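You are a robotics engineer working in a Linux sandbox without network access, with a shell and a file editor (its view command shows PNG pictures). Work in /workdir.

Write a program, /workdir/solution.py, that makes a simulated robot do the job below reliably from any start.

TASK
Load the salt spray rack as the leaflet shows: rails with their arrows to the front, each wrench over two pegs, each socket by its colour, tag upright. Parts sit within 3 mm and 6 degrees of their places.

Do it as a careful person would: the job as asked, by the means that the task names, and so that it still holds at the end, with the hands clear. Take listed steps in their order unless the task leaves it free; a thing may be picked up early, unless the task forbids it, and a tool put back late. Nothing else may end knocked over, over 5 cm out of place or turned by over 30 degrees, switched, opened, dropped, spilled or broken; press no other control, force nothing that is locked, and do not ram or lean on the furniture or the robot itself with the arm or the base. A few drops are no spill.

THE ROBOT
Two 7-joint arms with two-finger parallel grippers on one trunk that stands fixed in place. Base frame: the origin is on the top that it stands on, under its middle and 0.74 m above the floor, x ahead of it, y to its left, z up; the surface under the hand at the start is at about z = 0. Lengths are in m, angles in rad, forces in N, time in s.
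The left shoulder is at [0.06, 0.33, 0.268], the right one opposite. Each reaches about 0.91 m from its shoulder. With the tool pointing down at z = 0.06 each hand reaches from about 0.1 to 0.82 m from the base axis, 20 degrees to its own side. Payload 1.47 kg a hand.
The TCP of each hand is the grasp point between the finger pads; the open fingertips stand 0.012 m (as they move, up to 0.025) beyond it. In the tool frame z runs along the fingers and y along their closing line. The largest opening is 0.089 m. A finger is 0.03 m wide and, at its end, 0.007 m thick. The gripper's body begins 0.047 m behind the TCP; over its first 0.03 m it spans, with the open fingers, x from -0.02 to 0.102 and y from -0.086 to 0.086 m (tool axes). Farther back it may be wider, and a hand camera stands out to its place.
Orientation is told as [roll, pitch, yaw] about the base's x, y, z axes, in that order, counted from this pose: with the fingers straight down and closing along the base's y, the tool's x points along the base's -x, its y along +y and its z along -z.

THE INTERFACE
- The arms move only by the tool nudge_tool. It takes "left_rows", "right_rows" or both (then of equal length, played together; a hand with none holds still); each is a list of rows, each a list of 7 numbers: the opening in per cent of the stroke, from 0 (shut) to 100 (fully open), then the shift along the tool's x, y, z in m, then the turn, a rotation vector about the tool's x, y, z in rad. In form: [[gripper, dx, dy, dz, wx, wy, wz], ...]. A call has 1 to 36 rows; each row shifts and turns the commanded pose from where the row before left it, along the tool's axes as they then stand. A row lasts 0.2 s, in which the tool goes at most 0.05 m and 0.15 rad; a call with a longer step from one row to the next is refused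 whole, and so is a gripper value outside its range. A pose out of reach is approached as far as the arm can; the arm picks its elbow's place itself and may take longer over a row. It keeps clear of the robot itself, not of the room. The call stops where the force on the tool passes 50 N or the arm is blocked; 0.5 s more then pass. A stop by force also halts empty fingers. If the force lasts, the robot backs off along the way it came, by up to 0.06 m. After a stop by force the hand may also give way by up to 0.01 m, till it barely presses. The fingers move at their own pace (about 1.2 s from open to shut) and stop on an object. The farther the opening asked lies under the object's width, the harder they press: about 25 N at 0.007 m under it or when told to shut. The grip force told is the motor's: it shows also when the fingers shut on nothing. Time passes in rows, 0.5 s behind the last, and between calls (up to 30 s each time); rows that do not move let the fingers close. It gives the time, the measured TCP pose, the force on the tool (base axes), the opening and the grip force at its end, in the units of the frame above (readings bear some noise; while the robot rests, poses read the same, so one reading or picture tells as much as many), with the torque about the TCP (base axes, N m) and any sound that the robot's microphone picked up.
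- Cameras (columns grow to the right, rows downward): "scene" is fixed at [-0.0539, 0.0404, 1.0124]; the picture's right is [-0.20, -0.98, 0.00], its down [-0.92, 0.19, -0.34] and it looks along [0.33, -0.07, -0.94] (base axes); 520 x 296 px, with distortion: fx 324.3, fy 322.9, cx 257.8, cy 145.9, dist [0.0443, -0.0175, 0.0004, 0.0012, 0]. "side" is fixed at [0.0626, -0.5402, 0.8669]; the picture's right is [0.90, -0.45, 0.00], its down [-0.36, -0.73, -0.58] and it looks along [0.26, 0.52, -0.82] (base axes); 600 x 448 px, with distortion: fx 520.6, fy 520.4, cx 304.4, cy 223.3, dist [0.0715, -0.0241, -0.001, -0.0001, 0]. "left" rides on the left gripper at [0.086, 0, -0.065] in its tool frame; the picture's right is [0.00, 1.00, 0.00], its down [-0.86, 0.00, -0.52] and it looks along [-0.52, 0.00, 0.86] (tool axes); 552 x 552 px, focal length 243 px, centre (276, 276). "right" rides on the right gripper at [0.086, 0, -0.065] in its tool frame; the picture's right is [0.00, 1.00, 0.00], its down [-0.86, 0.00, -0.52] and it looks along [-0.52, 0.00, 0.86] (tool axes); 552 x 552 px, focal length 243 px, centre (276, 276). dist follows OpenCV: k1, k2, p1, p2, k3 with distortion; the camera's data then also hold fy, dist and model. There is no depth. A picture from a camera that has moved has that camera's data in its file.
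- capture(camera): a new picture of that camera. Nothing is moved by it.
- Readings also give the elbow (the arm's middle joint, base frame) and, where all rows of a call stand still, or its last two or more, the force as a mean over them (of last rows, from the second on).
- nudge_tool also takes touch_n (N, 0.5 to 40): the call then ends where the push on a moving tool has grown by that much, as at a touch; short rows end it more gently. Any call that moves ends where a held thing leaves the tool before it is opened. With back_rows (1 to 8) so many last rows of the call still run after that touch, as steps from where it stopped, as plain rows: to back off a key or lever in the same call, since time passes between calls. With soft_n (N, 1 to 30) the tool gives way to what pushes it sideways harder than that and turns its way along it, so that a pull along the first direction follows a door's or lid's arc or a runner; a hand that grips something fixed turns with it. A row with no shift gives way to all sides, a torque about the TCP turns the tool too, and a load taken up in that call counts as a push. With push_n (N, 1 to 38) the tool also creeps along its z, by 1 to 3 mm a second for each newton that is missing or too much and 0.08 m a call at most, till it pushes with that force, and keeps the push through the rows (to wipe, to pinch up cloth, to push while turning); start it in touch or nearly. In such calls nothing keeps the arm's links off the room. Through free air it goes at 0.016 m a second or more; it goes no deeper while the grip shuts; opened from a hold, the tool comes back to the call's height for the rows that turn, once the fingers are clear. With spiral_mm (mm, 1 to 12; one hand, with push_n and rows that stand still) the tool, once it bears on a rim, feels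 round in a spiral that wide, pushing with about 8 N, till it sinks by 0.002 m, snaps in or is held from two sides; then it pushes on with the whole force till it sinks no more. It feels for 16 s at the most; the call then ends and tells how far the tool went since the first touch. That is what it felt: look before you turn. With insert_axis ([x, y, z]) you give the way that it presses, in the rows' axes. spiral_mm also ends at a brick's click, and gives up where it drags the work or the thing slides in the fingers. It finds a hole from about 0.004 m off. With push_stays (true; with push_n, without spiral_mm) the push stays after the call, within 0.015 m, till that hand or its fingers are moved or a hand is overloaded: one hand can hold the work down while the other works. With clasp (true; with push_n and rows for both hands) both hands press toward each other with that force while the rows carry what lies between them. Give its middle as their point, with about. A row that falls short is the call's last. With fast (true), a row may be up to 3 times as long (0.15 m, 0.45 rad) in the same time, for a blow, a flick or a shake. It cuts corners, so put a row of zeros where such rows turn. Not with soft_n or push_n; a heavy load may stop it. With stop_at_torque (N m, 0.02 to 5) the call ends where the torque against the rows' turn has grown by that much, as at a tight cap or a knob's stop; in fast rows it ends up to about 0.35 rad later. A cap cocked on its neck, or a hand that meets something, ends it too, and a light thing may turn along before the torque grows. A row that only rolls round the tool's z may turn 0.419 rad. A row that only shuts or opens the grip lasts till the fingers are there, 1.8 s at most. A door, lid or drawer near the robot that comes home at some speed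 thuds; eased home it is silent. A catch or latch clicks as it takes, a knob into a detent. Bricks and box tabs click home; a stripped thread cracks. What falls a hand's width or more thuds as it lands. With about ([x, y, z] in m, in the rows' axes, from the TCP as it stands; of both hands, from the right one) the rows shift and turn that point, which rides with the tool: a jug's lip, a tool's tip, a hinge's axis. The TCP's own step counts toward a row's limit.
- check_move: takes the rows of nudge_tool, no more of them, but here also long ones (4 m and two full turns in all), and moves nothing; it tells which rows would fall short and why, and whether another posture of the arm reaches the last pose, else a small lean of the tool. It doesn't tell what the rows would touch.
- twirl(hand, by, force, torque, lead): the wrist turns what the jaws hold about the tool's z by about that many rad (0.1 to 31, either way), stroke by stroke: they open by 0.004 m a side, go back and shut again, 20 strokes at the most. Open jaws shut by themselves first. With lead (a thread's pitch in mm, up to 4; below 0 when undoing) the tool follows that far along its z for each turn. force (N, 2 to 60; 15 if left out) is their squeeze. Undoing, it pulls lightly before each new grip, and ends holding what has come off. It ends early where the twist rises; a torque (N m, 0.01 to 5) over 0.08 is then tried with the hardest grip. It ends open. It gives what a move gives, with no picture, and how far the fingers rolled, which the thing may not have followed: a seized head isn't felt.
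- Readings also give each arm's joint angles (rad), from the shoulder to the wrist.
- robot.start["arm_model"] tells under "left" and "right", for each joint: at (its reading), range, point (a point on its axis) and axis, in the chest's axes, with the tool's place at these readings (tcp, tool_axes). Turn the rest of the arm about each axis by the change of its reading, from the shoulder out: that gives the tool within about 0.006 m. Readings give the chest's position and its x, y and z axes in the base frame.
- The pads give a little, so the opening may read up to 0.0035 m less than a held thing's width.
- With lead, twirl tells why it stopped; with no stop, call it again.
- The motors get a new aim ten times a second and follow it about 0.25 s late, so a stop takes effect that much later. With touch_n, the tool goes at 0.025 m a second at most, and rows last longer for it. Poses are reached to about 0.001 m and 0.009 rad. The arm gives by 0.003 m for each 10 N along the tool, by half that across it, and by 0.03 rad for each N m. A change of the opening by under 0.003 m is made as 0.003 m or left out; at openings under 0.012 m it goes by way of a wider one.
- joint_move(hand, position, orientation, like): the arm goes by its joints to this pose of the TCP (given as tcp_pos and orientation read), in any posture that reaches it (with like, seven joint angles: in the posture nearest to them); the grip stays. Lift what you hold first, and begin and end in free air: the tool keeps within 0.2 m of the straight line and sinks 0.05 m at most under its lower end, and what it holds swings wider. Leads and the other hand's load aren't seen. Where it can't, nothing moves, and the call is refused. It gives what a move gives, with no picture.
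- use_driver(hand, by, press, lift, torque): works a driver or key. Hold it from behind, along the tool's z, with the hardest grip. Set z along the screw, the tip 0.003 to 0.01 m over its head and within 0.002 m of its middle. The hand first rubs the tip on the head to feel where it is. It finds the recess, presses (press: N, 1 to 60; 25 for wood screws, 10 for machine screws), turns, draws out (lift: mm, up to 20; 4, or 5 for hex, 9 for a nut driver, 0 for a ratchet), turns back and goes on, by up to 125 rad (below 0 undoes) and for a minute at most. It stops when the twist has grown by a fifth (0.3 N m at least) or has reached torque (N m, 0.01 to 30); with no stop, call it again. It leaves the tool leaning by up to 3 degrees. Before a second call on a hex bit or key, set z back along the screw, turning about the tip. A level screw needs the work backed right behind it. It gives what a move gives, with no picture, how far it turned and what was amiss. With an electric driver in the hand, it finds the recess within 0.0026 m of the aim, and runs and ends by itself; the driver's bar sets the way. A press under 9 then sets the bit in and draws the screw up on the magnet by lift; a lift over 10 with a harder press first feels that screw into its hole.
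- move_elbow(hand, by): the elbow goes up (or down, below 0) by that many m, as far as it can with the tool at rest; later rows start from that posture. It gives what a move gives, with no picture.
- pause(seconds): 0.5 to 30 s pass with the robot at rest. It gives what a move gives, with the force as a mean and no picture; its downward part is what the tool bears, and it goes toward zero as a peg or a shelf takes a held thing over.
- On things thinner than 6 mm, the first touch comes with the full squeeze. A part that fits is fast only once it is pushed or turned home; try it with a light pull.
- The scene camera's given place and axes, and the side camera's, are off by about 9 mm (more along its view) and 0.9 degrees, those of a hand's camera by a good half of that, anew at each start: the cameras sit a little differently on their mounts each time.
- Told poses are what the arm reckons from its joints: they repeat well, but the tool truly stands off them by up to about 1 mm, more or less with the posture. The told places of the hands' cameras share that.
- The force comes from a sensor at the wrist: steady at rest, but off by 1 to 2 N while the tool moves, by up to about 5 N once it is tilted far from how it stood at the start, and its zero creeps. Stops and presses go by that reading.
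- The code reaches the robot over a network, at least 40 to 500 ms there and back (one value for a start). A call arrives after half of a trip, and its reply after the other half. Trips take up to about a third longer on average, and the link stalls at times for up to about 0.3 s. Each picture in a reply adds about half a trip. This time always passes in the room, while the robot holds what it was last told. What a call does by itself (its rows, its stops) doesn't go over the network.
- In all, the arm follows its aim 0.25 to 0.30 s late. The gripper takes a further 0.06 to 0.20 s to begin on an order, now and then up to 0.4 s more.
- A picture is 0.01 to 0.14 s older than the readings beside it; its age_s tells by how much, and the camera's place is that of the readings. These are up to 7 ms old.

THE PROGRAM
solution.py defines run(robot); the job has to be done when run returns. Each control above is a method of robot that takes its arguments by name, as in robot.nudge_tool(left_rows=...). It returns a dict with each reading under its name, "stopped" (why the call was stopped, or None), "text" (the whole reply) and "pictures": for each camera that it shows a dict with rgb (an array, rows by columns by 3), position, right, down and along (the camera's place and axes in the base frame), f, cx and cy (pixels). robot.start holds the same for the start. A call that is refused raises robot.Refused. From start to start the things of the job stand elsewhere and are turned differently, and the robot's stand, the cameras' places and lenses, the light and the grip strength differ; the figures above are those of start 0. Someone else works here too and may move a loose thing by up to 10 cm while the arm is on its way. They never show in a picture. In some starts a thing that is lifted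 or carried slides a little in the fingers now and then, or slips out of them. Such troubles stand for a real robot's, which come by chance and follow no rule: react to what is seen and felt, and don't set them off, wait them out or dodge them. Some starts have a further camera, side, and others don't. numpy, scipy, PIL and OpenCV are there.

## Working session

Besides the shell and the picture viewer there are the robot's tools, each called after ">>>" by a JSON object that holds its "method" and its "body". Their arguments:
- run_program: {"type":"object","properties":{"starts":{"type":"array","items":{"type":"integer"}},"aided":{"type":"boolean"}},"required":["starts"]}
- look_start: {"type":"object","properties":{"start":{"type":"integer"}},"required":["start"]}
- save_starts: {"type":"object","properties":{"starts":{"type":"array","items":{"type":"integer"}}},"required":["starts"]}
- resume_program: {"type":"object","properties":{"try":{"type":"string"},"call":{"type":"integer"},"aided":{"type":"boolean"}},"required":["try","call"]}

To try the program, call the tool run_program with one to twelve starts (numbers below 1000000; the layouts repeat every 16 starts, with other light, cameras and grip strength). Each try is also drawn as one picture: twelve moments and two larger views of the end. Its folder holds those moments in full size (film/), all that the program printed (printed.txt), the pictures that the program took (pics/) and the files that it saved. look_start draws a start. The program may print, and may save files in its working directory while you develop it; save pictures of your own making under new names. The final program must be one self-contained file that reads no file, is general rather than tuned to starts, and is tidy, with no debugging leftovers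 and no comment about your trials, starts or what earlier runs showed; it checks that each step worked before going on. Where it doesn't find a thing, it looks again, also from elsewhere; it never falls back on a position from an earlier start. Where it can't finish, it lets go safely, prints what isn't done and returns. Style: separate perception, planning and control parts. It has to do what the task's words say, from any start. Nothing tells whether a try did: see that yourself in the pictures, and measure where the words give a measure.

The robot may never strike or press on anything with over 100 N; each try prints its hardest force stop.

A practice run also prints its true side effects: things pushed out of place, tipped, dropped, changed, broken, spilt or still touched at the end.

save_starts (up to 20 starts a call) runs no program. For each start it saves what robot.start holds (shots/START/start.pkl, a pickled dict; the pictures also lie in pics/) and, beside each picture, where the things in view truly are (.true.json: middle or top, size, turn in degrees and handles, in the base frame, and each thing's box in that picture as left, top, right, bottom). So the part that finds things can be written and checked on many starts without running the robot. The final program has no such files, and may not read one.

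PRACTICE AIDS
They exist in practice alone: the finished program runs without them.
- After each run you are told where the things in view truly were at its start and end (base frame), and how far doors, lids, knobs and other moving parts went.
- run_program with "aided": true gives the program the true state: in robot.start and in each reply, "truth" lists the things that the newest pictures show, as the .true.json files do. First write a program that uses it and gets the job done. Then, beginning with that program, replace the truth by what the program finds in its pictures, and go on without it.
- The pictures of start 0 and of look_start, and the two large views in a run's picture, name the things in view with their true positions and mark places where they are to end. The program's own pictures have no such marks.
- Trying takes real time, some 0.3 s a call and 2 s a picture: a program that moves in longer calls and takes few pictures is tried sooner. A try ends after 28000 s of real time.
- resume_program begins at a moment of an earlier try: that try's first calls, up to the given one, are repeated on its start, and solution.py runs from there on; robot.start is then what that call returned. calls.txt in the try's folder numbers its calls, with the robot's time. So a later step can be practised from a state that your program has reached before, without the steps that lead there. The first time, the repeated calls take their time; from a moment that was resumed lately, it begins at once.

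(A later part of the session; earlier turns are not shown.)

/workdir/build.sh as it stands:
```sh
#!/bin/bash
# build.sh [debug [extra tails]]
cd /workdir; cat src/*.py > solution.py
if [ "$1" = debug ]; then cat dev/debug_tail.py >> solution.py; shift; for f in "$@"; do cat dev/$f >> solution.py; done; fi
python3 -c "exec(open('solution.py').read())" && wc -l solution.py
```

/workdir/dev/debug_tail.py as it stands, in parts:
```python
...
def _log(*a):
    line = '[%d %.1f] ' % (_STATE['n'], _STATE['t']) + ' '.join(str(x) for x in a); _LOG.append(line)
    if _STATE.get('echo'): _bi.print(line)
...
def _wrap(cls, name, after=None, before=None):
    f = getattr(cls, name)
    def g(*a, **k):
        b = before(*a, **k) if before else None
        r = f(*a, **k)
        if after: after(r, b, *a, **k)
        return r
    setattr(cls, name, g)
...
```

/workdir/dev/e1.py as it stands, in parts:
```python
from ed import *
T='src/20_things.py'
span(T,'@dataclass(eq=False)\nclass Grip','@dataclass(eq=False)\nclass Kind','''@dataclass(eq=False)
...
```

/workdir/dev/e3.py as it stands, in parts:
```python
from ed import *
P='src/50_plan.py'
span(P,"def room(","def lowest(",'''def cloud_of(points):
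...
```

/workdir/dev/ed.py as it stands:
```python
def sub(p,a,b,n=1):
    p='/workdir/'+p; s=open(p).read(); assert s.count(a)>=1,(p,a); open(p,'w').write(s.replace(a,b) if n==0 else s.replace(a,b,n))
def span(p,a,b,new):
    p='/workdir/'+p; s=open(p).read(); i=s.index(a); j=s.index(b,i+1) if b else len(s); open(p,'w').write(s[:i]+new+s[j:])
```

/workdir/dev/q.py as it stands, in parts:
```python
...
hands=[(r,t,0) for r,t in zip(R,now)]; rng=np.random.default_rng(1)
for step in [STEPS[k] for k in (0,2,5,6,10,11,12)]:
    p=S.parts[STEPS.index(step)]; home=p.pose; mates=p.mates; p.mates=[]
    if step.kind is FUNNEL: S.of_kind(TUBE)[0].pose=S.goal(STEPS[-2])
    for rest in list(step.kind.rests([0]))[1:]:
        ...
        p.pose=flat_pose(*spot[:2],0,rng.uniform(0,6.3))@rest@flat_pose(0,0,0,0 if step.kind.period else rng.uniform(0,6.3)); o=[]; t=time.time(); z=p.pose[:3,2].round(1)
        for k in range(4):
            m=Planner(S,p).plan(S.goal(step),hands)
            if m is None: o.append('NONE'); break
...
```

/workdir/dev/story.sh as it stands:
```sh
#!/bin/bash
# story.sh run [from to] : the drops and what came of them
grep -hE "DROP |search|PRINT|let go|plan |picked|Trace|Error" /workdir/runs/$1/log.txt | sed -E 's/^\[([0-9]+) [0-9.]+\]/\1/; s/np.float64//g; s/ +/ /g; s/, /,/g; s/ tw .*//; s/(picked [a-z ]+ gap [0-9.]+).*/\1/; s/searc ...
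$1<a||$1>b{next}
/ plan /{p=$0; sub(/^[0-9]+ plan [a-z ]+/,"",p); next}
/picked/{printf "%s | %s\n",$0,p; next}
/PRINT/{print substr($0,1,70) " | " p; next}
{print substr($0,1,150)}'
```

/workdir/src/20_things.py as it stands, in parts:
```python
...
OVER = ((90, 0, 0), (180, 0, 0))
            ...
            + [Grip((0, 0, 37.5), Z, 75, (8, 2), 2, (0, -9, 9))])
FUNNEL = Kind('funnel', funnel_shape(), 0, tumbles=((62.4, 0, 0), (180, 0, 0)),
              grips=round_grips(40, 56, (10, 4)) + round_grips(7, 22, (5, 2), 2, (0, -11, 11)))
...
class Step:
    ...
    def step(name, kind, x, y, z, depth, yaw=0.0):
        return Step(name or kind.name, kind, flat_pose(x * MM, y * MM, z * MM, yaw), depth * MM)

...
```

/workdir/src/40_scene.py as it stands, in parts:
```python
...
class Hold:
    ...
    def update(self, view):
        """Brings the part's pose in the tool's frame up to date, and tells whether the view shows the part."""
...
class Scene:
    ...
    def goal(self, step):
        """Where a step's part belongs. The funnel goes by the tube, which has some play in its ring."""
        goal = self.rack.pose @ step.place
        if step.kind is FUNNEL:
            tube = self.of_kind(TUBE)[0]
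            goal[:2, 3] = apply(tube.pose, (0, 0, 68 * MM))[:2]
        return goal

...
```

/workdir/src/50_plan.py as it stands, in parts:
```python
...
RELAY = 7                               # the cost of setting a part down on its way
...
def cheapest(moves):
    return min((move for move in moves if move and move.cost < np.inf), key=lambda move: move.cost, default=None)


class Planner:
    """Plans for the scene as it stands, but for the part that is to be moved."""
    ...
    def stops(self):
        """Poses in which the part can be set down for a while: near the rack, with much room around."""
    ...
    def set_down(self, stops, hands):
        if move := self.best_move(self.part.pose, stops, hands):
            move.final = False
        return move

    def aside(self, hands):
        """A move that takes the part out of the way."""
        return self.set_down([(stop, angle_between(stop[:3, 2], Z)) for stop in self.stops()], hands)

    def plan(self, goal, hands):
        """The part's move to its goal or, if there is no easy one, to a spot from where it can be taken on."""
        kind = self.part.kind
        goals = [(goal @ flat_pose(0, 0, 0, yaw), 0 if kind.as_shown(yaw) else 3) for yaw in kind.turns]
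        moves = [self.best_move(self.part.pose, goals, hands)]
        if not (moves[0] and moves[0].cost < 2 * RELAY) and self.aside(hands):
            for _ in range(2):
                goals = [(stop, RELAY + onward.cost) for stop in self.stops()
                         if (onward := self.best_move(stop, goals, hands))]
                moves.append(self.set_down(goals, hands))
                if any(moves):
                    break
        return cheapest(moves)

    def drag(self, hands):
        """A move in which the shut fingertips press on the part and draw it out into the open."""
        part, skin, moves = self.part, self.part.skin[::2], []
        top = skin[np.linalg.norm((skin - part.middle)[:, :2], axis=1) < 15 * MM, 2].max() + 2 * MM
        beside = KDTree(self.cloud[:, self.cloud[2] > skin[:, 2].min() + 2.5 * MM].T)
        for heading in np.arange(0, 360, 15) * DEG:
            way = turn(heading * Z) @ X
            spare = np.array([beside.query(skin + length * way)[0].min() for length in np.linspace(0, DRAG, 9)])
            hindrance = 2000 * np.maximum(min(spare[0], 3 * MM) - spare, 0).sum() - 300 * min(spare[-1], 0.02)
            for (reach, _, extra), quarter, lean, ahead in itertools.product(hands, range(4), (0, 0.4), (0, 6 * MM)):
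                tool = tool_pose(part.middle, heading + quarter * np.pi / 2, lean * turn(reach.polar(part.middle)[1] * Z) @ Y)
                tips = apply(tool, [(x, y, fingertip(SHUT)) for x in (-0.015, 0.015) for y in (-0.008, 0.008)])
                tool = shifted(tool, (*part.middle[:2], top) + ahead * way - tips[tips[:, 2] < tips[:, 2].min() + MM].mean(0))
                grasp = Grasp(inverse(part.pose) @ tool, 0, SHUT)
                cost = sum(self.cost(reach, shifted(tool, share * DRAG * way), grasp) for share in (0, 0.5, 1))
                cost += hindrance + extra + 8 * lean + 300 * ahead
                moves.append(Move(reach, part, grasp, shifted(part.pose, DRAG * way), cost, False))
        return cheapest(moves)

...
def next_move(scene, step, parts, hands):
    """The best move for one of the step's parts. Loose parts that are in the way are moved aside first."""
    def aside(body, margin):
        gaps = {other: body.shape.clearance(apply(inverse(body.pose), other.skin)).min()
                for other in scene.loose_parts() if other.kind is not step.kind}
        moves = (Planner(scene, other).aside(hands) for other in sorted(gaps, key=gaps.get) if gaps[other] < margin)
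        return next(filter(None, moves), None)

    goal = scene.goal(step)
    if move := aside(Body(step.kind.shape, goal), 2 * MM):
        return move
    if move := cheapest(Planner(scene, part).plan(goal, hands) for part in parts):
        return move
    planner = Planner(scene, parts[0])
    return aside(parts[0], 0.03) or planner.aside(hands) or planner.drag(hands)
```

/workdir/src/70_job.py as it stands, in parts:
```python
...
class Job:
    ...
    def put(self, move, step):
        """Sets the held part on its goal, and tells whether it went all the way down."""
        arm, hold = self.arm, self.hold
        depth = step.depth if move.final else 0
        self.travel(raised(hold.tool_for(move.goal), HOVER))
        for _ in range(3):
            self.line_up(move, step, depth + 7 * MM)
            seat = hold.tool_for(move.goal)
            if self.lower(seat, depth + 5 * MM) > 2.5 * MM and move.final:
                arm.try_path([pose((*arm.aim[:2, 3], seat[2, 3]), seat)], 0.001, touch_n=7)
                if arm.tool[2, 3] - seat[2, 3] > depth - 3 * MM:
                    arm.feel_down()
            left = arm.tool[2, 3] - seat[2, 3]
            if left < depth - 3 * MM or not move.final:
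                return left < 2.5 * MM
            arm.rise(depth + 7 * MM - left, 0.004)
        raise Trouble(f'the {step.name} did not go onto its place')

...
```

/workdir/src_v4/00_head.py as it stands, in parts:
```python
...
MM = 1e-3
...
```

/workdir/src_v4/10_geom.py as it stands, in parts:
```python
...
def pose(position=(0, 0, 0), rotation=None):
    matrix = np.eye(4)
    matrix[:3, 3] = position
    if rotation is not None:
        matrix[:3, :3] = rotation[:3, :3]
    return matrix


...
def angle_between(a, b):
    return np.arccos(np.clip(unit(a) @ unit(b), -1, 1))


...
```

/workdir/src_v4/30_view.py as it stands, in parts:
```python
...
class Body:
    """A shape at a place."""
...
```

```bash
cd /workdir/dev; for r in 016_start36 016_start40 016_start41 016_start42 016_start45 012_start0 012_start1 012_start21 012_start3 013_start* 015_start*; do for d in $(cd ../runs; ls -d $r 2>/dev/null); do ./story.sh $d 2>/dev/null | grep -E "^[0-9]+ \[" | grep -oE "[a-z]+ wrench,\[[^]]*\],\[[^]]*\],[RF],[0-9.]+" | tail -n +5 | sed "s/^/$d /"; done; done 2>/dev/null | awk '!s[$0]++' | cut -c1-100 | head -60
```

```text
016_start36 silver wrench,[530,-226,20],[0.83,0.04,0.56],R,0.57
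016_start36 gold wrench,[317,-59,45],[-0.07,-0.02,1.0],R,0.65
016_start36 silver wrench,[533,-224,20],[0.83,-0.03,0.55],R,0.48
016_start42 black wrench,[239,90,31],[0.02,-0.13,0.99],R,0.7
016_start42 blue wrench,[310,90,30],[0.06,-0.19,0.98],F,0.72
016_start42 gold wrench,[275,91,31],[-0.09,-0.16,0.98],F,0.68
016_start42 black wrench,[239,90,31],[0,-0.13,0.99],R,0.71
016_start42 blue wrench,[310,90,30],[0.02,-0.19,0.98],R,0.66
016_start42 blue wrench,[310,90,30],[0.13,-0.19,0.97],F,0.72
016_start42 gold wrench,[275,91,30],[-0.05,-0.16,0.99],F,0.7
016_start42 black wrench,[240,91,31],[0.05,-0.14,0.99],F,0.
016_start42 gold wrench,[273,91,17],[0.02,0.03,1.0],R,0.68
016_start42 black wrench,[238,92,31],[0.01,-0.13,0.99],R,0.72
016_start42 silver wrench,[204,91,31],[0.01,-0.12,0.99],F,0.
016_start42 gold wrench,[275,91,17],[-0.01,0.03,1.0],R,0.7
016_start42 black wrench,[239,91,31],[-0.03,-0.14,0.99],F,0.75
016_start42 gold wrench,[276,91,17],[-0.02,0.01,1.0],R,0.66
016_start42 black wrench,[240,91,31],[-0.02,-0.14,0.99],F,0.75
016_start42 gold wrench,[275,91,31],[0,-0.16,0.99],F,0.71
016_start42 black wrench,[239,91,31],[-0.04,-0.14,0.99],F,0.74
016_start42 silver wrench,[202,91,20],[0.01,0,1.0],R,0.65
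```

```bash
cd /workdir/dev; cat > q2.py <<'E'
from ed import *
sub('src/20_things.py',"tumbles=((62.4, 0, 0), (180, 0, 0)),","tumbles=((62.4, 0, 0), *OVER),")
sub('src/50_plan.py','''        """A move that takes the part out of the way."""
        return self.set_down([(stop, angle_between(stop[:3, 2], Z)) for stop in self.stops()], hands)
''','''        """A move that takes the part out of the way, and leaves it as near to upright as it can."""
        return self.set_down([(stop, 4 * angle_between(stop[:3, 2], Z) ** 2) for stop in self.stops()], hands)
''')
E
python3 q2.py; sed -i 's/for k in (0,2,5,6,10,11,12)/for k in (2,5,12)/; s/m=Planner(S,p).plan(S.goal(step),hands)/m=next_move(S,step,[p],hands)/; s/o.append(.%s%.1f w/o.append(str(m.goal[:3,2].round(1))); o.append('"'"'%s%.1f w/' q.py; OMP_NUM_THREADS=1 python3 q.py 6
```

```text
blue wrench [-0.1  1.   0. ] ['[0. 1. 0.]', 'R14.1 w5 L0/0', '[0. 1. 0.]', 'R12.6 w5 L0/0', '[0. 1. 0.]', 'R12.6 w5 L0/0', '[0. 1. 0.]', 'R12.6 w5 L0/0'] 20s
blue wrench [-0.2 -0.8  0.5] ['[-0.2 -0.8  0.5]', 'R-4.1 w0 L0/0', '[-0.2 -0.8  0.5]', 'R-6.0 w0 L0/0', '[0. 0. 1.]', 'R0.8 w30 L0/0', '[ 0. -0.  1.]', 'F5.0 w8 L0/0'] 7s
silver wrench [ 0.8 -0.6  0. ] ['[ 0.7 -0.7  0. ]', 'R11.2 w5 L0/0', '[ 0.7 -0.7  0. ]', 'R11.1 w5 L0/0', '[ 0.7 -0.7  0. ]', 'R11.1 w5 L0/0', '[ 0.7 -0.7  0. ]', 'R11.1 w5 L0/0'] 27s
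silver wrench [-0.3 -0.8  0.5] ['[ 0. -1.  0.]', 'R17.8 w5 L33/0', '[ 0. -1.  0.]', 'R11.0 w5 L0/0', '[ 0. -1.  0.]', 'R11.0 w5 L0/0', '[ 0. -1.  0.]', 'R11.0 w5 L0/0'] 28s
funnel [0.8 0.3 0.5] ['[0. 0. 1.]', 'R0.3 w30 L0/0', '[0. 0. 1.]', 'R0.3 w30 L0/0', '[0. 0. 1.]', 'R0.3 w30 L0/0', '[0. 0. 1.]', 'R0.3 w30 L0/0'] 1s
funnel [-0.9 -0.5  0. ] ['[0. 0. 1.]', 'R0.3 w30 L0/0', '[0. 0. 1.]', 'R0.3 w30 L0/0', '[0. 0. 1.]', 'R0.3 w30 L0/0', '[0. 0. 1.]', 'R0.3 w30 L0/0'] 1s
funnel [-0.  0. -1.] ['[0. 0. 1.]', 'R0.3 w30 L0/0', '[0. 0. 1.]', 'R0.3 w30 L0/0', '[0. 0. 1.]', 'R0.3 w30 L0/0', '[0. 0. 1.]', 'R0.3 w30 L0/0'] 1s
```

```bash
cd /workdir/dev; cat > q2.py <<'E'
from ed import *
span('src/50_plan.py','''    goal = scene.goal(step)
    if move := aside(''',None,'''    goal = Body(step.kind.shape, scene.goal(step))
    return (aside(goal, 2 * MM) or cheapest(Planner(scene, part).plan(goal.pose, hands) for part in parts)
            or aside(parts[0], 0.03) or aside(goal, 0.04) or Planner(scene, parts[0]).drag(hands))
''')
sub('src/50_plan.py','''            for _ in range(2):
                goals = [(stop, RELAY''','''            for _ in range(3):
                goals = [(stop, RELAY''')
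sub('src/50_plan.py','''            hindrance = 2000 * np.maximum(min(spare[0], 3 * MM) - spare, 0).sum() - 300 * min(spare[-1], 0.02)
''','''            hindrance = (2000 * np.maximum(min(spare[0], 3 * MM) - spare, 0).sum() - 300 * min(spare[-1], 0.02)
                         - 2 * abs(way @ part.pose[:3, 2]))
''')
sub('src/50_plan.py','''draw it out into the open."""''','''draw it into the open, or tip it over."""''')
E
python3 q2.py; sed -i 's/if step.kind is FUNNEL: S.of_kind(TUBE)\[0\].pose=S.goal(STEPS\[-2\])/if step.kind is FUNNEL: S.of_kind(TUBE)[0].pose=S.goal(STEPS[-2]); S.steps_left()/; s/for k in range(4)/for k in range(3)/' q.py; OMP_NUM_THREADS=1 python3 q.py 6; tail -22 ../src/50_plan.py
```

```text
blue wrench [-0.1  1.   0. ] ['[-0.1  1.   0. ]', 'R-6.1 w0 L0/0', '[-0.1  1.   0. ]', 'R-7.9 w0 L0/0', '[-0.1  1.   0. ]', 'R-8.0 w0 L0/0'] 29s
blue wrench [-0.2 -0.8  0.5] ['[-0.2 -0.8  0.5]', 'R-5.7 w0 L0/0', '[-0.2 -0.8  0.5]', 'R-7.6 w0 L0/0', '[0. 0. 1.]', 'R0.8 w30 L0/0'] 6s
silver wrench [ 0.8 -0.6  0. ] ['[ 0.8 -0.6  0. ]', 'R-7.8 w0 L0/0', '[ 0.8 -0.6  0. ]', 'R-7.9 w0 L0/0', '[ 0.8 -0.6  0. ]', 'R-7.9 w0 L0/0'] 31s
silver wrench [-0.3 -0.8  0.5] ['[-0.3 -0.8  0.5]', 'R-7.5 w0 L0/0', '[-0.3 -0.8  0.5]', 'R-7.6 w0 L0/0', '[-0.3 -0.8  0.5]', 'R-7.6 w0 L0/0'] 30s
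funnel [0.8 0.3 0.5] ['[ 0. -0.  1.]', 'F2.3 w56 L32/30'] 1s
funnel [-0.9 -0.5  0. ] ['[ 0. -0.  1.]', 'F11.4 w56 L34/60'] 0s
funnel [-0.  0. -1.] ['[0. 1. 0.]', 'R24.5 w22 L30/60', '[ 0. -0.  1.]', 'F5.1 w56 L30/60'] 8s

    def vantage(self, reach, spot, height, twist):
        """A pose from where the hand's camera looks down on the spot, as near to the wish as is safe."""
        radius, azimuth = reach.polar(spot)
        for rise, back in itertools.product((0, 0.05, 0.1, 0.16), (0, 0.05, 0.1, -0.05)):
            tool = reach.tool(reach.point(np.clip(radius, 0.29, 0.6) - back, azimuth, height + rise), azimuth, twist)
            tool = shifted(tool, -0.035 * tool[:3, 0])
            if reach.strain(tool) < 2.5 and room(self.cloud, tool, hand_boxes(STROKE)) > 0.03:
                return tool


def next_move(scene, step, parts, hands):
    """The best move for one of the step's parts. Loose parts that are in the way are moved aside first."""
    def aside(body, margin):
        gaps = {other: body.shape.clearance(apply(inverse(body.pose), other.skin)).min()
                for other in scene.loose_parts() if other.kind is not step.kind}
        moves = (Planner(scene, other).aside(hands) for other in sorted(gaps, key=gaps.get) if gaps[other] < margin)
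        return next(filter(None, moves), None)

    goal = Body(step.kind.shape, scene.goal(step))
    return (aside(goal, 2 * MM) or cheapest(Planner(scene, part).plan(goal.pose, hands) for part in parts)
            or aside(parts[0], 0.03) or aside(goal, 0.04) or Planner(scene, parts[0]).drag(hands))
```

```bash
cd /workdir/dev; sed -e "s/^_SKIP = .*/_SKIP = ('wrench', 'rail', 'gold', 'blue')/" inject2.py > inject3.py; cat >> inject3.py <<'E'
_next = next_move
def next_move(scene, step, parts, hands):
    if not _STATE.get('dragged') and abs(parts[0].pose[2, 2]) < 0.8:
        _STATE['dragged'] = _STATE.get('dragged', 0); m = Planner(scene, parts[0]).drag(hands)
        if m: return m
    return _next(scene, step, parts, hands)
_wrap(Job, 'drag', lambda r, b, s, m: (_STATE.update(dragged=1), _log('PRINT dragged', (m.part.middle / MM).round(), ((m.goal - m.part.pose)[:2, 3] / MM).round())))
E
cd ..; ./build.sh debug inject3.py
```

```text
2058 solution.py
```

>>> {"method": "run_program", "body": {"starts": [70,74,75,60,61]}}

```text
start 70: the program ran to its end; ended at 927 s after 358 calls; force stops 0; side effects: none; picture: runs/019_start70/film.png
truly, at the start (base frame, m): rack base middle [0.415, 0.002, 0.017], turned -97.0 degrees; peg rail middle [0.483, 0.186, 0.018], turned -88.0 degrees; peg rail middle [0.408, 0.245, 0.018], turned -76.0 degrees; silver ring wrench middle [0.378, -0.284, 0.017], turned -6.0 degrees; silver test socket middle [0.215, 0.203, 0.019], turned -169.0 degrees; black ring wrench middle [0.387, -0.204, 0.017], turned -6.0 degrees; black test socket middle [0.246, 0.089, 0.019], turned -74.0 degrees; gold ring wrench middle [0.374, -0.323, 0.017], turned -6.0 degrees; gold test socket middle [0.282,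 0.2, 0.019], turned -88.0 degrees; blue ring wrench middle [0.382, -0.244, 0.017], turned -6.0 degrees; blue test socket middle [0.286, 0.256, 0.019], turned -76.0 degrees; collector tube middle [0.113, 0.016, 0.038], turned -98.0 degrees; fog funnel middle [0.436, 0.334, 0.023], turned 79.0 degrees; batch tag middle [0.52, 0.261, 0.029], turned -67.0 degrees; wrench rest middle [0.38, -0.264, 0.007], turned -96.0 degrees; stem thermometer middle [0.337, -0.45, 0.069], turned -90.0 degrees
truly, at the end (base frame, m): rack base middle [0.415, 0.002, 0.017], turned -97.0 degrees; peg rail middle [0.483, 0.186, 0.018], turned -88.0 degrees; peg rail middle [0.408, 0.245, 0.018], turned -76.0 degrees; silver ring wrench middle [0.378, -0.284, 0.017], turned -6.0 degrees; silver test socket middle [0.513, 0.103, 0.033], turned 16.0 degrees; black ring wrench middle [0.387, -0.204, 0.017], turned -6.0 degrees; black test socket middle [0.508, 0.056, 0.033], turned -97.0 degrees; gold ring wrench middle [0.374, -0.323, 0.017], turned -6.0 degrees; gold test socket middle [0.282, 0.2, 0.019], turned -88.0 degrees; blue ring wrench middle [0.382, -0.244, 0.017], turned -6.0 degrees; blue test socket middle [0.291, 0.263, 0.019], turned -82.0 degrees; collector tube middle [0.481, -0.105, 0.052], turned -78.0 degrees; fog funnel middle [0.48, -0.104, 0.096], turned 46.0 degrees; batch tag middle [0.449, 0.112, 0.037], turned -97.0 degrees; stem thermometer middle [0.337, -0.45, 0.069], turned -90.0 degrees; air pipe middle [0.395, -0.45, 0.077], turned -90.0 degrees
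[261] the fingers did not close on the tube
[282] the fingers did not close on the tube
[358] Not done: left rail, right rail, blue wrench, gold wrench, black wrench, silver wrench, gold socket, blue socket

start 74: the program ran to its end; ended at 1005 s after 372 calls; force stops 0; side effects: none; picture: runs/019_start74/film.png
truly, at the start (base frame, m): rack base middle [0.293, 0.09, 0.017], turned -90.0 degrees; peg rail middle [0.4, 0.291, 0.018], turned -99.0 degrees; peg rail middle [0.471, 0.346, 0.018], turned -85.0 degrees; silver ring wrench middle [0.321, -0.183, 0.017], turned 8.0 degrees; silver test socket middle [0.139, 0.235, 0.019], turned 122.0 degrees; black ring wrench middle [0.311, -0.103, 0.017], turned 8.0 degrees; black test socket middle [0.285, 0.291, 0.019], turned -73.0 degrees; gold ring wrench middle [0.327, -0.222, 0.017], turned 8.0 degrees; gold test socket middle [0.222, 0.302, 0.019], turned 34.0 degrees; blue ring wrench middle [0.316, -0.143, 0.017], turned 8.0 degrees; blue test socket middle [0.265, 0.357, 0.019], turned -89.0 degrees; collector tube middle [0.338, 0.51, 0.038], turned 160.0 degrees; fog funnel middle [0.155, 0.467, 0.023], turned -14.0 degrees; batch tag middle [0.452, 0.43, 0.029], turned -92.0 degrees; tag holder middle [0.452, 0.43, 0.009], turned -92.0 degrees; leaflet middle [0.584, 0.081, 0.133], turned -90.0 degrees
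truly, at the end (base frame, m): rack base middle [0.293, 0.09, 0.017], turned -90.0 degrees; peg rail middle [0.4, 0.291, 0.018], turned -99.0 degrees; peg rail middle [0.471, 0.346, 0.018], turned -85.0 degrees; silver ring wrench middle [0.321, -0.183, 0.017], turned 8.0 degrees; silver test socket middle [0.379, 0.201, 0.033], turned 149.0 degrees; black ring wrench middle [0.311, -0.103, 0.017], turned 8.0 degrees; black test socket middle [0.379, 0.153, 0.033], turned -79.0 degrees; gold ring wrench middle [0.327, -0.222, 0.017], turned 8.0 degrees; gold test socket middle [0.222, 0.302, 0.019], turned 34.0 degrees; blue ring wrench middle [0.316, -0.143, 0.017], turned 8.0 degrees; blue test socket middle [0.265, 0.357, 0.019], turned -89.0 degrees; collector tube middle [0.371, -0.008, 0.052], turned 115.0 degrees; fog funnel middle [0.371, -0.009, 0.096], turned -118.0 degrees; batch tag middle [0.644, 0.492, 0.018], turned -48.0 degrees; stem thermometer middle [0.287, -0.35, 0.069], turned -90.0 degrees; air pipe middle [0.345, -0.35, 0.077], turned -90.0 degrees
[69] the silver socket is no longer where it was
[205] the left hand was stopped: stopped in row 3 (left hand): the held thin
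[223] the left hand was stopped: stopped in row 3 (left hand): the held thin
[290] the part has slipped out of the left hand
[372] Not done: left rail, right rail, blue wrench, gold wrench, black wrench, silver wrench, gold socket, blue socket, tag

start 75: the program ran to its end; ended at 969 s after 331 calls; force stops 0; side effects: none; picture: runs/019_start75/film.png
truly, at the start (base frame, m): rack base middle [0.415, 0.003, 0.017], turned -88.0 degrees; peg rail middle [0.445, 0.2, 0.018], turned -92.0 degrees; peg rail middle [0.475, 0.261, 0.018], turned -89.0 degrees; silver ring wrench middle [0.447, -0.275, 0.017], turned 18.0 degrees; silver test socket middle [0.201, 0.232, 0.019], turned -92.0 degrees; black ring wrench middle [0.423, -0.199, 0.017], turned 18.0 degrees; black test socket middle [0.335, 0.195, 0.019], turned -88.0 degrees; gold ring wrench middle [0.459, -0.313, 0.017], turned 18.0 degrees; gold test socket middle [0.284, 0.252, 0.019], turned 78.0 degrees; blue ring wrench middle [0.435, -0.237, 0.017], turned 18.0 degrees; blue test socket middle [0.338, 0.242, 0.019], turned -78.0 degrees; collector tube middle [0.514, 0.331, 0.038], turned 94.0 degrees; fog funnel middle [0.142, 0.06, 0.023], turned -158.0 degrees; batch tag middle [0.436, 0.348, 0.029], turned -103.0 degrees; wrench rest middle [0.441, -0.256, 0.007], turned -72.0 degrees; immersion heater middle [0.453, -0.45, 0.08], turned -90.0 degrees
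truly, at the end (base frame, m): rack base middle [0.415, 0.003, 0.017], turned -88.0 degrees; peg rail middle [0.445, 0.2, 0.018], turned -92.0 degrees; peg rail middle [0.475, 0.261, 0.018], turned -89.0 degrees; silver ring wrench middle [0.447, -0.275, 0.017], turned 18.0 degrees; silver test socket middle [0.496, 0.118, 0.033], turned -91.0 degrees; black ring wrench middle [0.423, -0.199, 0.017], turned 18.0 degrees; black test socket middle [0.498, 0.071, 0.033], turned -87.0 degrees; gold ring wrench middle [0.459, -0.313, 0.017], turned 18.0 degrees; gold test socket middle [0.284, 0.252, 0.019], turned 78.0 degrees; blue ring wrench middle [0.435, -0.237, 0.017], turned 18.0 degrees; blue test socket middle [0.338, 0.242, 0.019], turned -78.0 degrees; collector tube middle [0.389, 0.428, 0.015], turned 176.0 degrees; fog funnel middle [0.142, 0.06, 0.023], turned -158.0 degrees; batch tag middle [0.237, -0.124, 0.002], turned -135.0 degrees; stem thermometer middle [0.337, -0.45, 0.069], turned -90.0 degrees; air pipe middle [0.395, -0.45, 0.077], turned -90.0 degrees
[168] the tag is no longer where it was
[209] the left hand was stopped: stopped in row 3 (left hand): the held thin
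[229] the left hand was stopped: stopped in row 3 (left hand): the held thin
[275] the left hand was stopped: stopped in row 3 (left hand): the held thin
[293] the left hand was stopped: stopped in row 3 (left hand): the held thin
[311] the left hand was stopped: stopped in row 3 (left hand): the held thin
[329] the left hand was stopped: stopped in row 3 (left hand): the held thin
[331] Not done: left rail, right rail, blue wrench, gold wrench, black wrench, silver wrench, gold socket, blue socket, tag, tube, funnel

start 60: the program ran to its end; ended at 1585 s after 539 calls; force stops 0; side effects: sr funnel holder was pushed out of place; picture: runs/019_start60/film.png
truly, at the start (base frame, m): rack base middle [0.328, 0.0, 0.017], turned -89.0 degrees; peg rail middle [0.415, 0.201, 0.018], turned -91.0 degrees; peg rail middle [0.4, 0.24, 0.018], turned -90.0 degrees; silver ring wrench middle [0.298, -0.285, 0.017], turned -6.0 degrees; silver test socket middle [0.176, 0.199, 0.019], turned 168.0 degrees; black ring wrench middle [0.306, -0.205, 0.017], turned -6.0 degrees; black test socket middle [0.288, 0.188, 0.019], turned -16.0 degrees; gold ring wrench middle [0.295, -0.324, 0.017], turned -6.0 degrees; gold test socket middle [0.237, 0.208, 0.019], turned -101.0 degrees; blue ring wrench middle [0.302, -0.245, 0.017], turned -6.0 degrees; blue test socket middle [0.287, 0.242, 0.019], turned -89.0 degrees; collector tube middle [0.162, 0.267, 0.038], turned -178.0 degrees; fog funnel middle [0.565, 0.291, 0.023], turned -4.0 degrees; batch tag middle [0.4, 0.334, 0.029], turned -92.0 degrees; immersion heater middle [0.403, -0.45, 0.08], turned -90.0 degrees; wrench rest middle [0.3, -0.265, 0.007], turned -96.0 degrees
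truly, at the end (base frame, m): rack base middle [0.329, 0.0, 0.017], turned -89.0 degrees; peg rail middle [0.415, 0.201, 0.018], turned -91.0 degrees; peg rail middle [0.4, 0.24, 0.018], turned -90.0 degrees; silver ring wrench middle [0.298, -0.285, 0.017], turned -6.0 degrees; silver test socket middle [0.412, 0.113, 0.033], turned 151.0 degrees; black ring wrench middle [0.306, -0.205, 0.017], turned -6.0 degrees; black test socket middle [0.413, 0.064, 0.033], turned -24.0 degrees; gold ring wrench middle [0.295, -0.324, 0.017], turned -6.0 degrees; gold test socket middle [0.237, 0.208, 0.019], turned -101.0 degrees; blue ring wrench middle [0.302, -0.245, 0.017], turned -6.0 degrees; blue test socket middle [0.287, 0.242, 0.019], turned -89.0 degrees; collector tube middle [0.407, -0.098, 0.052], turned 1.0 degrees; fog funnel middle [0.564, 0.294, 0.023], turned -14.0 degrees; batch tag middle [0.297, 0.428, 0.005], turned -120.0 degrees; stem thermometer middle [0.287, -0.45, 0.069], turned -90.0 degrees; air pipe middle [0.345, -0.45, 0.077], turned -90.0 degrees
[175] the left hand was stopped: stopped in row 3 (left hand): the held thin
[194] the left hand was stopped: stopped in row 3 (left hand): the held thin
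[213] the left hand was stopped: stopped in row 3 (left hand): the held thin
[231] the left hand was stopped: stopped in row 3 (left hand): the held thin
[389] the funnel did not go onto its place
[436] the funnel did not go onto its place
[483] the funnel did not go onto its place
[530] the funnel did not go onto its place
[539] Not done: left rail, right rail, blue wrench, gold wrench, black wrench, silver wrench, gold socket, blue socket, tag, funnel

start 61: the program ran to its end; ended at 1227 s after 366 calls; force stops 0; side effects: none; picture: runs/019_start61/film.png
truly, at the start (base frame, m): rack base middle [0.363, -0.152, 0.017], turned 91.0 degrees; peg rail middle [0.401, 0.021, 0.018], turned -91.0 degrees; peg rail middle [0.417, 0.094, 0.018], turned -79.0 degrees; silver ring wrench middle [0.253, -0.433, 0.017], turned 8.0 degrees; silver test socket middle [0.198, 0.094, 0.019], turned -72.0 degrees; black ring wrench middle [0.241, -0.354, 0.017], turned 8.0 degrees; black test socket middle [0.281, 0.042, 0.019], turned -52.0 degrees; gold ring wrench middle [0.258, -0.473, 0.017], turned 8.0 degrees; gold test socket middle [0.198, -0.064, 0.019], turned -62.0 degrees; blue ring wrench middle [0.247, -0.394, 0.017], turned 8.0 degrees; blue test socket middle [0.215, 0.035, 0.019], turned -84.0 degrees; collector tube middle [0.035, 0.195, 0.038], turned -128.0 degrees; fog funnel middle [0.27, 0.237, 0.023], turned -139.0 degrees; batch tag middle [0.426, 0.208, 0.029], turned -71.0 degrees; leaflet middle [0.607, -0.135, 0.133], turned -88.0 degrees; stem thermometer middle [0.287, -0.6, 0.069], turned -90.0 degrees
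truly, at the end (base frame, m): rack base middle [0.363, -0.152, 0.017], turned 91.0 degrees; peg rail middle [0.401, 0.021, 0.018], turned -91.0 degrees; peg rail middle [0.417, 0.094, 0.018], turned -79.0 degrees; silver ring wrench middle [0.253, -0.433, 0.017], turned 8.0 degrees; silver test socket middle [0.169, 0.065, 0.012], turned -12.0 degrees; black ring wrench middle [0.241, -0.354, 0.017], turned 8.0 degrees; black test socket middle [0.278, -0.218, 0.033], turned -21.0 degrees; gold ring wrench middle [0.258, -0.473, 0.017], turned 8.0 degrees; gold test socket middle [0.198, -0.064, 0.019], turned -62.0 degrees; blue ring wrench middle [0.247, -0.394, 0.017], turned 8.0 degrees; blue test socket middle [0.215, 0.035, 0.019], turned -84.0 degrees; collector tube middle [0.072, 0.115, 0.015], turned 109.0 degrees; fog funnel middle [0.27, 0.237, 0.023], turned -139.0 degrees; batch tag middle [0.526, 0.305, 0.002], turned -63.0 degrees; stem thermometer middle [0.287, -0.6, 0.069], turned -90.0 degrees; air pipe middle [0.345, -0.6, 0.077], turned -90.0 degrees
[68] the right hand was stopped: stopped in row 3 (right hand): the held th
[86] the right hand was stopped: stopped in row 2 (right hand): the held th
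[104] the right hand was stopped: stopped in row 3 (right hand): the held th
[122] the right hand was stopped: stopped in row 3 (right hand): the held th
[221] the left hand was stopped: stopped in row 3 (left hand): the held thin
[239] the left hand was stopped: stopped in row 3 (left hand): the held thin
[257] the left hand was stopped: stopped in row 3 (left hand): the held thin
[277] the left hand was stopped: stopped in row 2 (left hand): the held thin
[334] the left hand was stopped: stopped in row 3 (left hand): the held thin
[351] the left hand was stopped: stopped in row 2 (left hand): the held thin
[366] Not done: left rail, right rail, blue wrench, gold wrench, black wrench, silver wrench, silver socket, gold socket, blue socket, tag, tube, funnel
```

```bash
cd /workdir/dev; for s in 70 74 75 60 61; do echo == $s; ./story.sh 019_start$s 34 | cut -c1-130; done
```

```text
== 70
44 picked silver socket gap 24.9 | -1 final w25 0.89 L 15/15
47 DROP silver socket lift 106 [217. 199. 149.]
59 [silver socket,[266,255,12],[0.43,-0.9,0.02],R,0.58]
64 [silver socket,[267,256,11],[0.4,-0.91,0.05],R,0.55]
73 PRINT dragged [266. 256. 11.] [-28. 28.] | 1 DRAG w0 -4.44 L 23/23
79 [silver socket,[263,267,12],[0.33,-0.95,0],R,0.52]
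83 [silver socket,[263,268,12],[0.31,-0.95,0.02],R,0.51]
93 picked silver socket gap 38.1 | -1 RELAY w38 20.96 L 1/0
104 let go silver socket OK
113 picked silver socket gap 23.7 | -1 final w25 6.69 L 59/30
124 let go silver socket OK
133 picked black socket gap 23.7 | -1 final w25 0.24 L 0/0
136 DROP black socket lift 67 [245. 88. 109.]
148 [black socket,[244,86,19],[0,0,1.0],R,0.64]
152 [black socket,[244,86,19],[0,0,1.0],R,0.76]
161 picked black socket gap 25.5 | -1 final w25 0.27 L 0/0
172 let go black socket OK
182 picked tag gap 3.9 | 1 final w4 0.30 L 0/0
185 DROP tag route [509. 228. 133.]
197 [tag,[509,229,22],[0,-0.01,1.0],R,0.72]
201 [tag,[509,229,22],[0,0,1.0],R,0.66]
212 picked tag gap 3.9 | 1 final w4 1.27 L 0/0
223 let go tag OK
232 picked tube gap 29.7 | 1 final w30 0.24 L 0/0
235 DROP tube lift 43 [112. 16. 114.]
247 [tube,[114,14,38],[0,0,1.0],R,0.85]
251 [tube,[114,14,38],[0,0,1.0],R,0.79]
261 PRINT the fingers did not close on the tube | 1 final w30 0.38 L 0/0
268 [tube,[114,14,38],[0,0,1.0],R,0.85]
272 [tube,[114,14,37],[0,0,1.0],R,0.79]
282 PRINT the fingers did not close on the tube | 1 final w30 0.43 L 0/0
289 [tube,[114,14,38],[0,0,1.0],R,0.86]
293 [tube,[114,14,38],[0,0,1.0],R,0.82]
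302 picked tube gap 30.0 | 1 final w30 0.42 L 0/0
313 let go tube OK
322 picked funnel gap 54.9 | 1 final w56 0.16 L 0/0
325 DROP funnel lift 60 [435. 334. 110.]
337 [funnel,[478,328,19],[0.87,-0.13,0.47],R,0.69]
346 picked funnel gap 55.5 | 1 final w56 1.93 L 32/30
357 let go funnel OK
358 PRINT Not done: left rail,right rail,blue wrench,gold wrench,black | 1 final w56 1.93 L 32/30
== 74
43 picked silver socket gap 25.6 | 1 final w25 1.88 L 29/30
46 DROP silver socket lift 93 [143. 228. 134.]
58 [silver socket,[106,233,19],[-0.02,0.02,1.0],R,0.52]
62 [silver socket,[106,233,19],[0,0.01,1.0],R,0.51]
69 PRINT the silver socket is no longer where it was | 1 final w25 2.44 L 29/30
76 [silver socket,[44,183,18],[-0.01,0.01,1.0],R,0.51]
80 [silver socket,[45,182,19],[0.01,0,1.0],R,0.54]
89 picked silver socket gap 25.6 | 1 final w25 1.91 L 29/30
100 let go silver socket OK
109 picked black socket gap 23.7 | 1 final w25 0.77 L 15/15
112 DROP black socket lift 32 [286. 290. 74.]
124 [black socket,[289,294,18],[0.01,0,1.0],R,0.64]
128 [black socket,[289,294,19],[0,0,1.0],R,0.68]
137 picked black socket gap 24.8 | 1 final w25 0.76 L 15/15
148 let go black socket OK
157 picked tag gap 4.1 | 1 final w4 0.32 L 0/0
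160 DROP tag lift 61 [453. 430. 112.]
172 [tag,[452,430,28],[-0.02,0,-1.0],R,0.7]
176 [tag,[452,430,29],[-0.01,0,-1.0],R,0.73]
185 picked tag gap 4.1 | 1 RELAY w4 19.88 L 45/45
196 let go tag OK
205 PRINT the left hand was stopped: stopped in row 3 left hand: the h | 1 DRAG w0 -7.85 L 0/0
212 [tag,[609,471,17],[0.73,0.68,0],R,0.66]
216 [tag,[609,471,18],[-0.73,-0.68,-0.01],R,0.66]
223 PRINT the left hand was stopped: stopped in row 3 left hand: the h | 1 DRAG w0 -7.87 L 0/0
230 [tag,[644,494,18],[-0.74,-0.68,0],R,0.74]
234 [tag,[644,494,18],[-0.74,-0.68,-0.01],R,0.68]
241 PRINT dragged [643. 494. 17.] [35. 20.] | 1 DRAG w0 -7.88 L 0/0
247 [tag,[644,493,17],[0.74,0.67,0.01],R,0.68]
251 [tag,[644,492,17],[0.74,0.67,0.01],R,0.64]
260 picked tube gap 29.5 | 1 final w30 0.17 L 0/0
263 DROP tube lift 92 [338. 512. 163.]
275 [tube,[336,514,37],[0,0,1.0],R,0.84]
279 [tube,[336,514,38],[0,0,1.0],R,0.78]
288 picked tube gap 28.8 | 1 final w30 0.31 L 0/0
290 PRINT the part has slipped out of the left hand | 1 final w30 0.31 L 0/0
300 [tube,[336,513,37],[0,0,1.0],R,0.81]
304 [tube,[336,513,38],[0,0,1.0],R,0.77]
313 picked tube gap 29.5 | 1 final w30 0.21 L 0/0
325 let go tube OK
336 picked funnel gap 54.0 | 1 final w56 0.88 L 15/15
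339 DROP funnel lift 66 [156. 471. 116.]
351 [funnel,[146,475,19],[0.61,0.64,0.47],R,0.74]
360 picked funnel gap 55.6 | 1 final w56 2.00 L 32/30
371 let go funnel OK
372 PRINT Not done: left rail,right rail,blue wrench,gold wrench,black | 1 final w56 2.00 L 32/30
== 75
45 picked silver socket gap 23.5 | 1 final w25 0.75 L 15/15
48 DROP silver socket lift 42 [203. 230. 85.]
60 [silver socket,[197,239,19],[0,0,1.0],R,0.69]
64 [silver socket,[197,239,19],[0,0,1.0],R,0.66]
73 picked silver socket gap 25.5 | 1 final w25 1.71 L 14/15
85 let go silver socket OK
94 picked black socket gap 23.5 | 1 final w25 0.26 L 0/0
97 DROP black socket lift 32 [336. 196. 75.]
109 [black socket,[341,192,19],[0,0,1.0],R,0.72]
113 [black socket,[341,192,19],[0,0,1.0],R,0.76]
124 picked black socket gap 25.5 | 1 final w25 0.47 L 0/0
135 let go black socket OK
144 picked tag gap 4.0 | 1 final w4 0.39 L 0/0
147 DROP tag lift 82 [436. 348. 134.]
159 [tag,[478,330,2],[1.0,-0.01,0],R,0.8]
163 [tag,[479,330,2],[1.0,-0.01,0],R,0.79]
168 PRINT the tag is no longer where it was | 1 RELAY w36 34.86 L 15/15
175 [tag,[478,330,1],[1.0,-0.01,0],R,0.78]
179 [tag,[479,330,2],[1.0,-0.01,0],R,0.77]
191 picked tag gap 36.1 | 1 RELAY w36 34.51 L 30/30
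202 let go tag OK
209 PRINT the left hand was stopped: stopped in row 3 left hand: the h | 1 DRAG w0 -6.31 L 0/0
216 [tag,[219,-88,2],[0.71,-0.7,0],R,0.78]
220 [tag,[219,-88,2],[0.71,-0.7,0],R,0.79]
229 PRINT the left hand was stopped: stopped in row 3 left hand: the h | 1 DRAG w0 -6.44 L 0/0
236 [tag,[238,-124,1],[0.71,-0.7,-0.01],R,0.81]
240 [tag,[238,-124,2],[0.71,-0.7,0],R,0.79]
249 picked tube gap 29.3 | 1 final w30 0.11 L 0/0
252 DROP tube lift 67 [518. 332. 137.]
264 [tube,[387,419,15],[0.06,1.0,0],R,0.79]
268 [tube,[386,419,15],[0.06,1.0,-0.01],R,0.8]
275 PRINT the left hand was stopped: stopped in row 3 left hand: the h | 1 DRAG w0 -7.90 L 0/0
282 [tube,[388,461,14],[0.05,1.0,0],R,0.82]
286 [tube,[388,461,14],[0.05,1.0,0],R,0.81]
293 PRINT the left hand was stopped: stopped in row 3 left hand: the h | 1 DRAG w0 -7.90 L 0/0
300 [tube,[389,424,14],[0.05,1.0,-0.01],R,0.83]
304 [tube,[389,424,15],[0.06,1.0,-0.01],R,0.82]
311 PRINT the left hand was stopped: stopped in row 3 left hand: the h | 1 DRAG w0 -7.90 L 0/0
318 [tube,[389,467,14],[0.05,1.0,0],R,0.82]
322 [tube,[390,467,14],[0.05,1.0,0],R,0.81]
329 PRINT the left hand was stopped: stopped in row 3 left hand: the h | 1 DRAG w0 -7.90 L 0/0
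331 PRINT Not done: left rail,right rail,blue wrench,gold wrench,black | 1 DRAG w0 -7.90 L 0/0
== 60
43 picked silver socket gap 23.5 | 1 final w25 0.85 L 14/15
46 DROP silver socket lift 32 [176. 196. 75.]
58 [silver socket,[181,206,20],[0,0,1.0],R,0.58]
62 [silver socket,[181,206,19],[0,0.01,1.0],R,0.57]
71 picked silver socket gap 25.5 | 1 final w25 0.74 L 15/15
83 let go silver socket OK
92 picked black socket gap 23.5 | 1 final w25 0.24 L 1/0
95 DROP black socket lift 80 [286. 190. 122.]
107 [black socket,[286,188,19],[0,0,1.0],R,0.62]
111 [black socket,[286,188,19],[0,0,1.0],R,0.68]
122 picked black socket gap 23.5 | 1 final w25 0.22 L 0/0
134 let go black socket OK
143 picked tag gap 4.0 | 1 final w4 0.28 L 0/0
146 DROP tag lift 61 [400. 333. 113.]
158 [tag,[327,346,4],[-0.86,0.5,0],R,0.69]
162 [tag,[328,346,5],[-0.87,0.5,-0.01],R,0.67]
175 PRINT the left hand was stopped: stopped in row 3 left hand: the h | 1 DRAG w0 -5.98 L 0/0
182 [tag,[317,387,4],[-0.87,0.49,0],R,0.7]
187 [tag,[317,387,5],[-0.87,0.49,0],F,0.71]
194 PRINT the left hand was stopped: stopped in row 3 left hand: the h | 1 DRAG w0 -7.63 L 0/0
201 [tag,[296,424,3],[-0.87,0.49,-0.01],R,0.63]
206 [tag,[297,424,5],[-0.87,0.49,0],F,0.69]
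213 PRINT the left hand was stopped: stopped in row 3 left hand: the h | 1 DRAG w0 -7.77 L 0/0
220 [tag,[324,398,5],[-0.86,0.5,0.02],R,0.76]
224 [tag,[324,398,5],[-0.86,0.51,0.02],R,0.7]
231 PRINT the left hand was stopped: stopped in row 3 left hand: the h | 1 DRAG w0 -7.78 L 0/0
238 [tag,[296,427,5],[-0.86,0.51,-0.01],R,0.71]
243 [tag,[296,427,5],[-0.86,0.51,0],R,0.67]
252 picked tube gap 28.8 | 1 final w30 1.82 L 30/30
255 DROP tube lift 80 [166. 265. 149.]
267 [tube,[225,278,15],[-0.99,0.17,0.01],R,0.78]
271 [tube,[225,278,15],[-0.99,0.17,0],R,0.76]
278 PRINT dragged [226. 278. 15.] [-35. -20.] | 1 DRAG w0 -3.89 L 23/23
284 [tube,[198,293,15],[-0.97,0.24,0.02],R,0.75]
288 [tube,[197,294,14],[-0.97,0.24,0.01],R,0.76]
298 picked tube gap 30.0 | -1 RELAY w30 16.71 L 15/15
309 let go tube OK
318 picked tube gap 30.0 | -1 final w30 5.82 L 45/45
329 let go tube OK
339 picked funnel gap 55.5 | 1 final w56 0.10 L 0/0
342 DROP funnel lift 33 [563. 292. 84.]
354 [funnel,[566,293,23],[0,0,1.0],R,0.87]
365 picked funnel gap 55.5 | 1 final w56 0.11 L 0/0
389 PRINT the funnel did not go onto its place | 1 final w56 0.11 L 0/0
403 [funnel,[565,294,22],[0,0,1.0],R,0.87]
412 picked funnel gap 55.5 | 1 final w56 0.09 L 0/0
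436 PRINT the funnel did not go onto its place | 1 final w56 0.09 L 0/0
450 [funnel,[565,294,23],[0,0,1.0],R,0.86]
459 picked funnel gap 56.0 | 1 final w56 0.11 L 0/0
483 PRINT the funnel did not go onto its place | 1 final w56 0.11 L 0/0
497 [funnel,[563,294,23],[0,0,1.0],R,0.86]
506 picked funnel gap 56.0 | 1 final w56 0.30 L 0/0
530 PRINT the funnel did not go onto its place | 1 final w56 0.30 L 0/0
539 PRINT Not done: left rail,right rail,blue wrench,gold wrench,black | 1 final w56 0.30 L 0/0
== 61
42 picked silver socket gap 24.8 | -1 final w25 0.69 L 14/15
45 DROP silver socket lift 38 [202. 98. 81.]
57 [silver socket,[192,134,13],[0.13,0.99,0.02],R,0.57]
61 [silver socket,[192,134,12],[0.13,0.99,0.03],R,0.51]
68 PRINT the right hand was stopped: stopped in row 3 right hand: the  | -1 DRAG w0 -7.10 L 0/0
75 [silver socket,[185,97,12],[0.17,0.99,0.02],R,0.49]
79 [silver socket,[185,97,12],[0.17,0.99,-0.01],R,0.49]
86 PRINT the right hand was stopped: stopped in row 2 right hand: the  | -1 DRAG w0 -7.78 L 0/0
93 [silver socket,[167,63,10],[0.14,0.99,-0.03],R,0.53]
97 [silver socket,[167,63,10],[0.16,0.99,-0.05],R,0.47]
104 PRINT the right hand was stopped: stopped in row 3 right hand: the | -1 DRAG w0 -7.97 L 0/0
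111 [silver socket,[159,28,12],[0.17,0.98,0],R,0.51]
115 [silver socket,[159,28,12],[0.18,0.98,0.02],R,0.51]
122 PRINT the right hand was stopped: stopped in row 3 right hand: the | -1 DRAG w0 -7.98 L 0/0
129 [silver socket,[169,66,12],[0.21,0.98,0.03],R,0.56]
133 [silver socket,[169,66,12],[0.22,0.98,0.03],R,0.53]
144 picked black socket gap 25.6 | -1 final w25 0.53 L 0/0
147 DROP black socket lift 81 [281. 42. 121.]
159 [black socket,[280,53,19],[0,0,1.0],R,0.64]
163 [black socket,[280,53,19],[-0.01,0,1.0],R,0.64]
172 picked black socket gap 24.8 | -1 final w25 0.37 L 0/0
183 let go black socket OK
192 picked tag gap 4.1 | -1 final w4 0.30 L 0/0
195 DROP tag lift 33 [427. 210. 85.]
208 [tag,[388,242,2],[-0.89,-0.46,0],R,0.72]
212 [tag,[388,242,2],[-0.89,-0.46,0],R,0.75]
221 PRINT the left hand was stopped: stopped in row 3 left hand: the h | 1 DRAG w0 -6.31 L 0/0
228 [tag,[409,279,2],[-0.89,-0.45,0.02],R,0.74]
232 [tag,[409,279,2],[-0.89,-0.45,0.01],R,0.75]
239 PRINT the left hand was stopped: stopped in row 3 left hand: the h | 1 DRAG w0 -6.60 L 0/0
246 [tag,[447,289,2],[-0.89,-0.46,0],R,0.75]
250 [tag,[447,289,2],[-0.89,-0.46,0],R,0.76]
257 PRINT the left hand was stopped: stopped in row 3 left hand: the h | 1 DRAG w0 -6.45 L 0/0
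264 [tag,[487,296,2],[-0.89,-0.45,0.01],R,0.74]
268 [tag,[487,296,2],[-0.89,-0.45,0],R,0.76]
277 PRINT the left hand was stopped: stopped in row 2 left hand: the h | 1 DRAG w0 -6.53 L 0/0
284 [tag,[526,305,2],[-0.89,-0.46,0],R,0.76]
288 [tag,[526,305,2],[-0.89,-0.46,0.01],R,0.76]
297 picked tube gap 28.8 | 1 final w30 1.75 L 31/30
300 DROP tube route [ 66. 104. 153.]
310 [silver socket,LOST,tube,[-16,120,15],[0.93,0.36,0],R,0.77]
312 [tube,[-16,120,15],[-0.94,-0.35,0],R,0.77]
318 [silver socket,[175,64,12],[-0.23,-0.97,-0.03],R,0.42]
322 [silver socket,[169,65,12],[0.21,0.98,0],R,0.5]
334 PRINT the left hand was stopped: stopped in row 3 left hand: the h | 1 DRAG w0 11.91 L 0/0
339 [tube,[23,128,14],[0.94,0.34,0.01],R,0.78]
341 [tube,[24,128,14],[0.94,0.34,0.03],R,0.79]
351 PRINT the left hand was stopped: stopped in row 2 left hand: the h | 1 DRAG w0 8.40 L 0/0
354 [tube,[62,116,15],[0.95,0.33,0],R,0.75]
358 [tube,[62,116,14],[-0.94,-0.33,0],R,0.73]
365 PRINT dragged [ 63. 116. 15.] [28. 28.] | 1 DRAG w0 -0.75 L 23/23
366 PRINT Not done: left rail,right rail,blue wrench,gold wrench,black | 1 DRAG w0 -0.75 L 23/23
```

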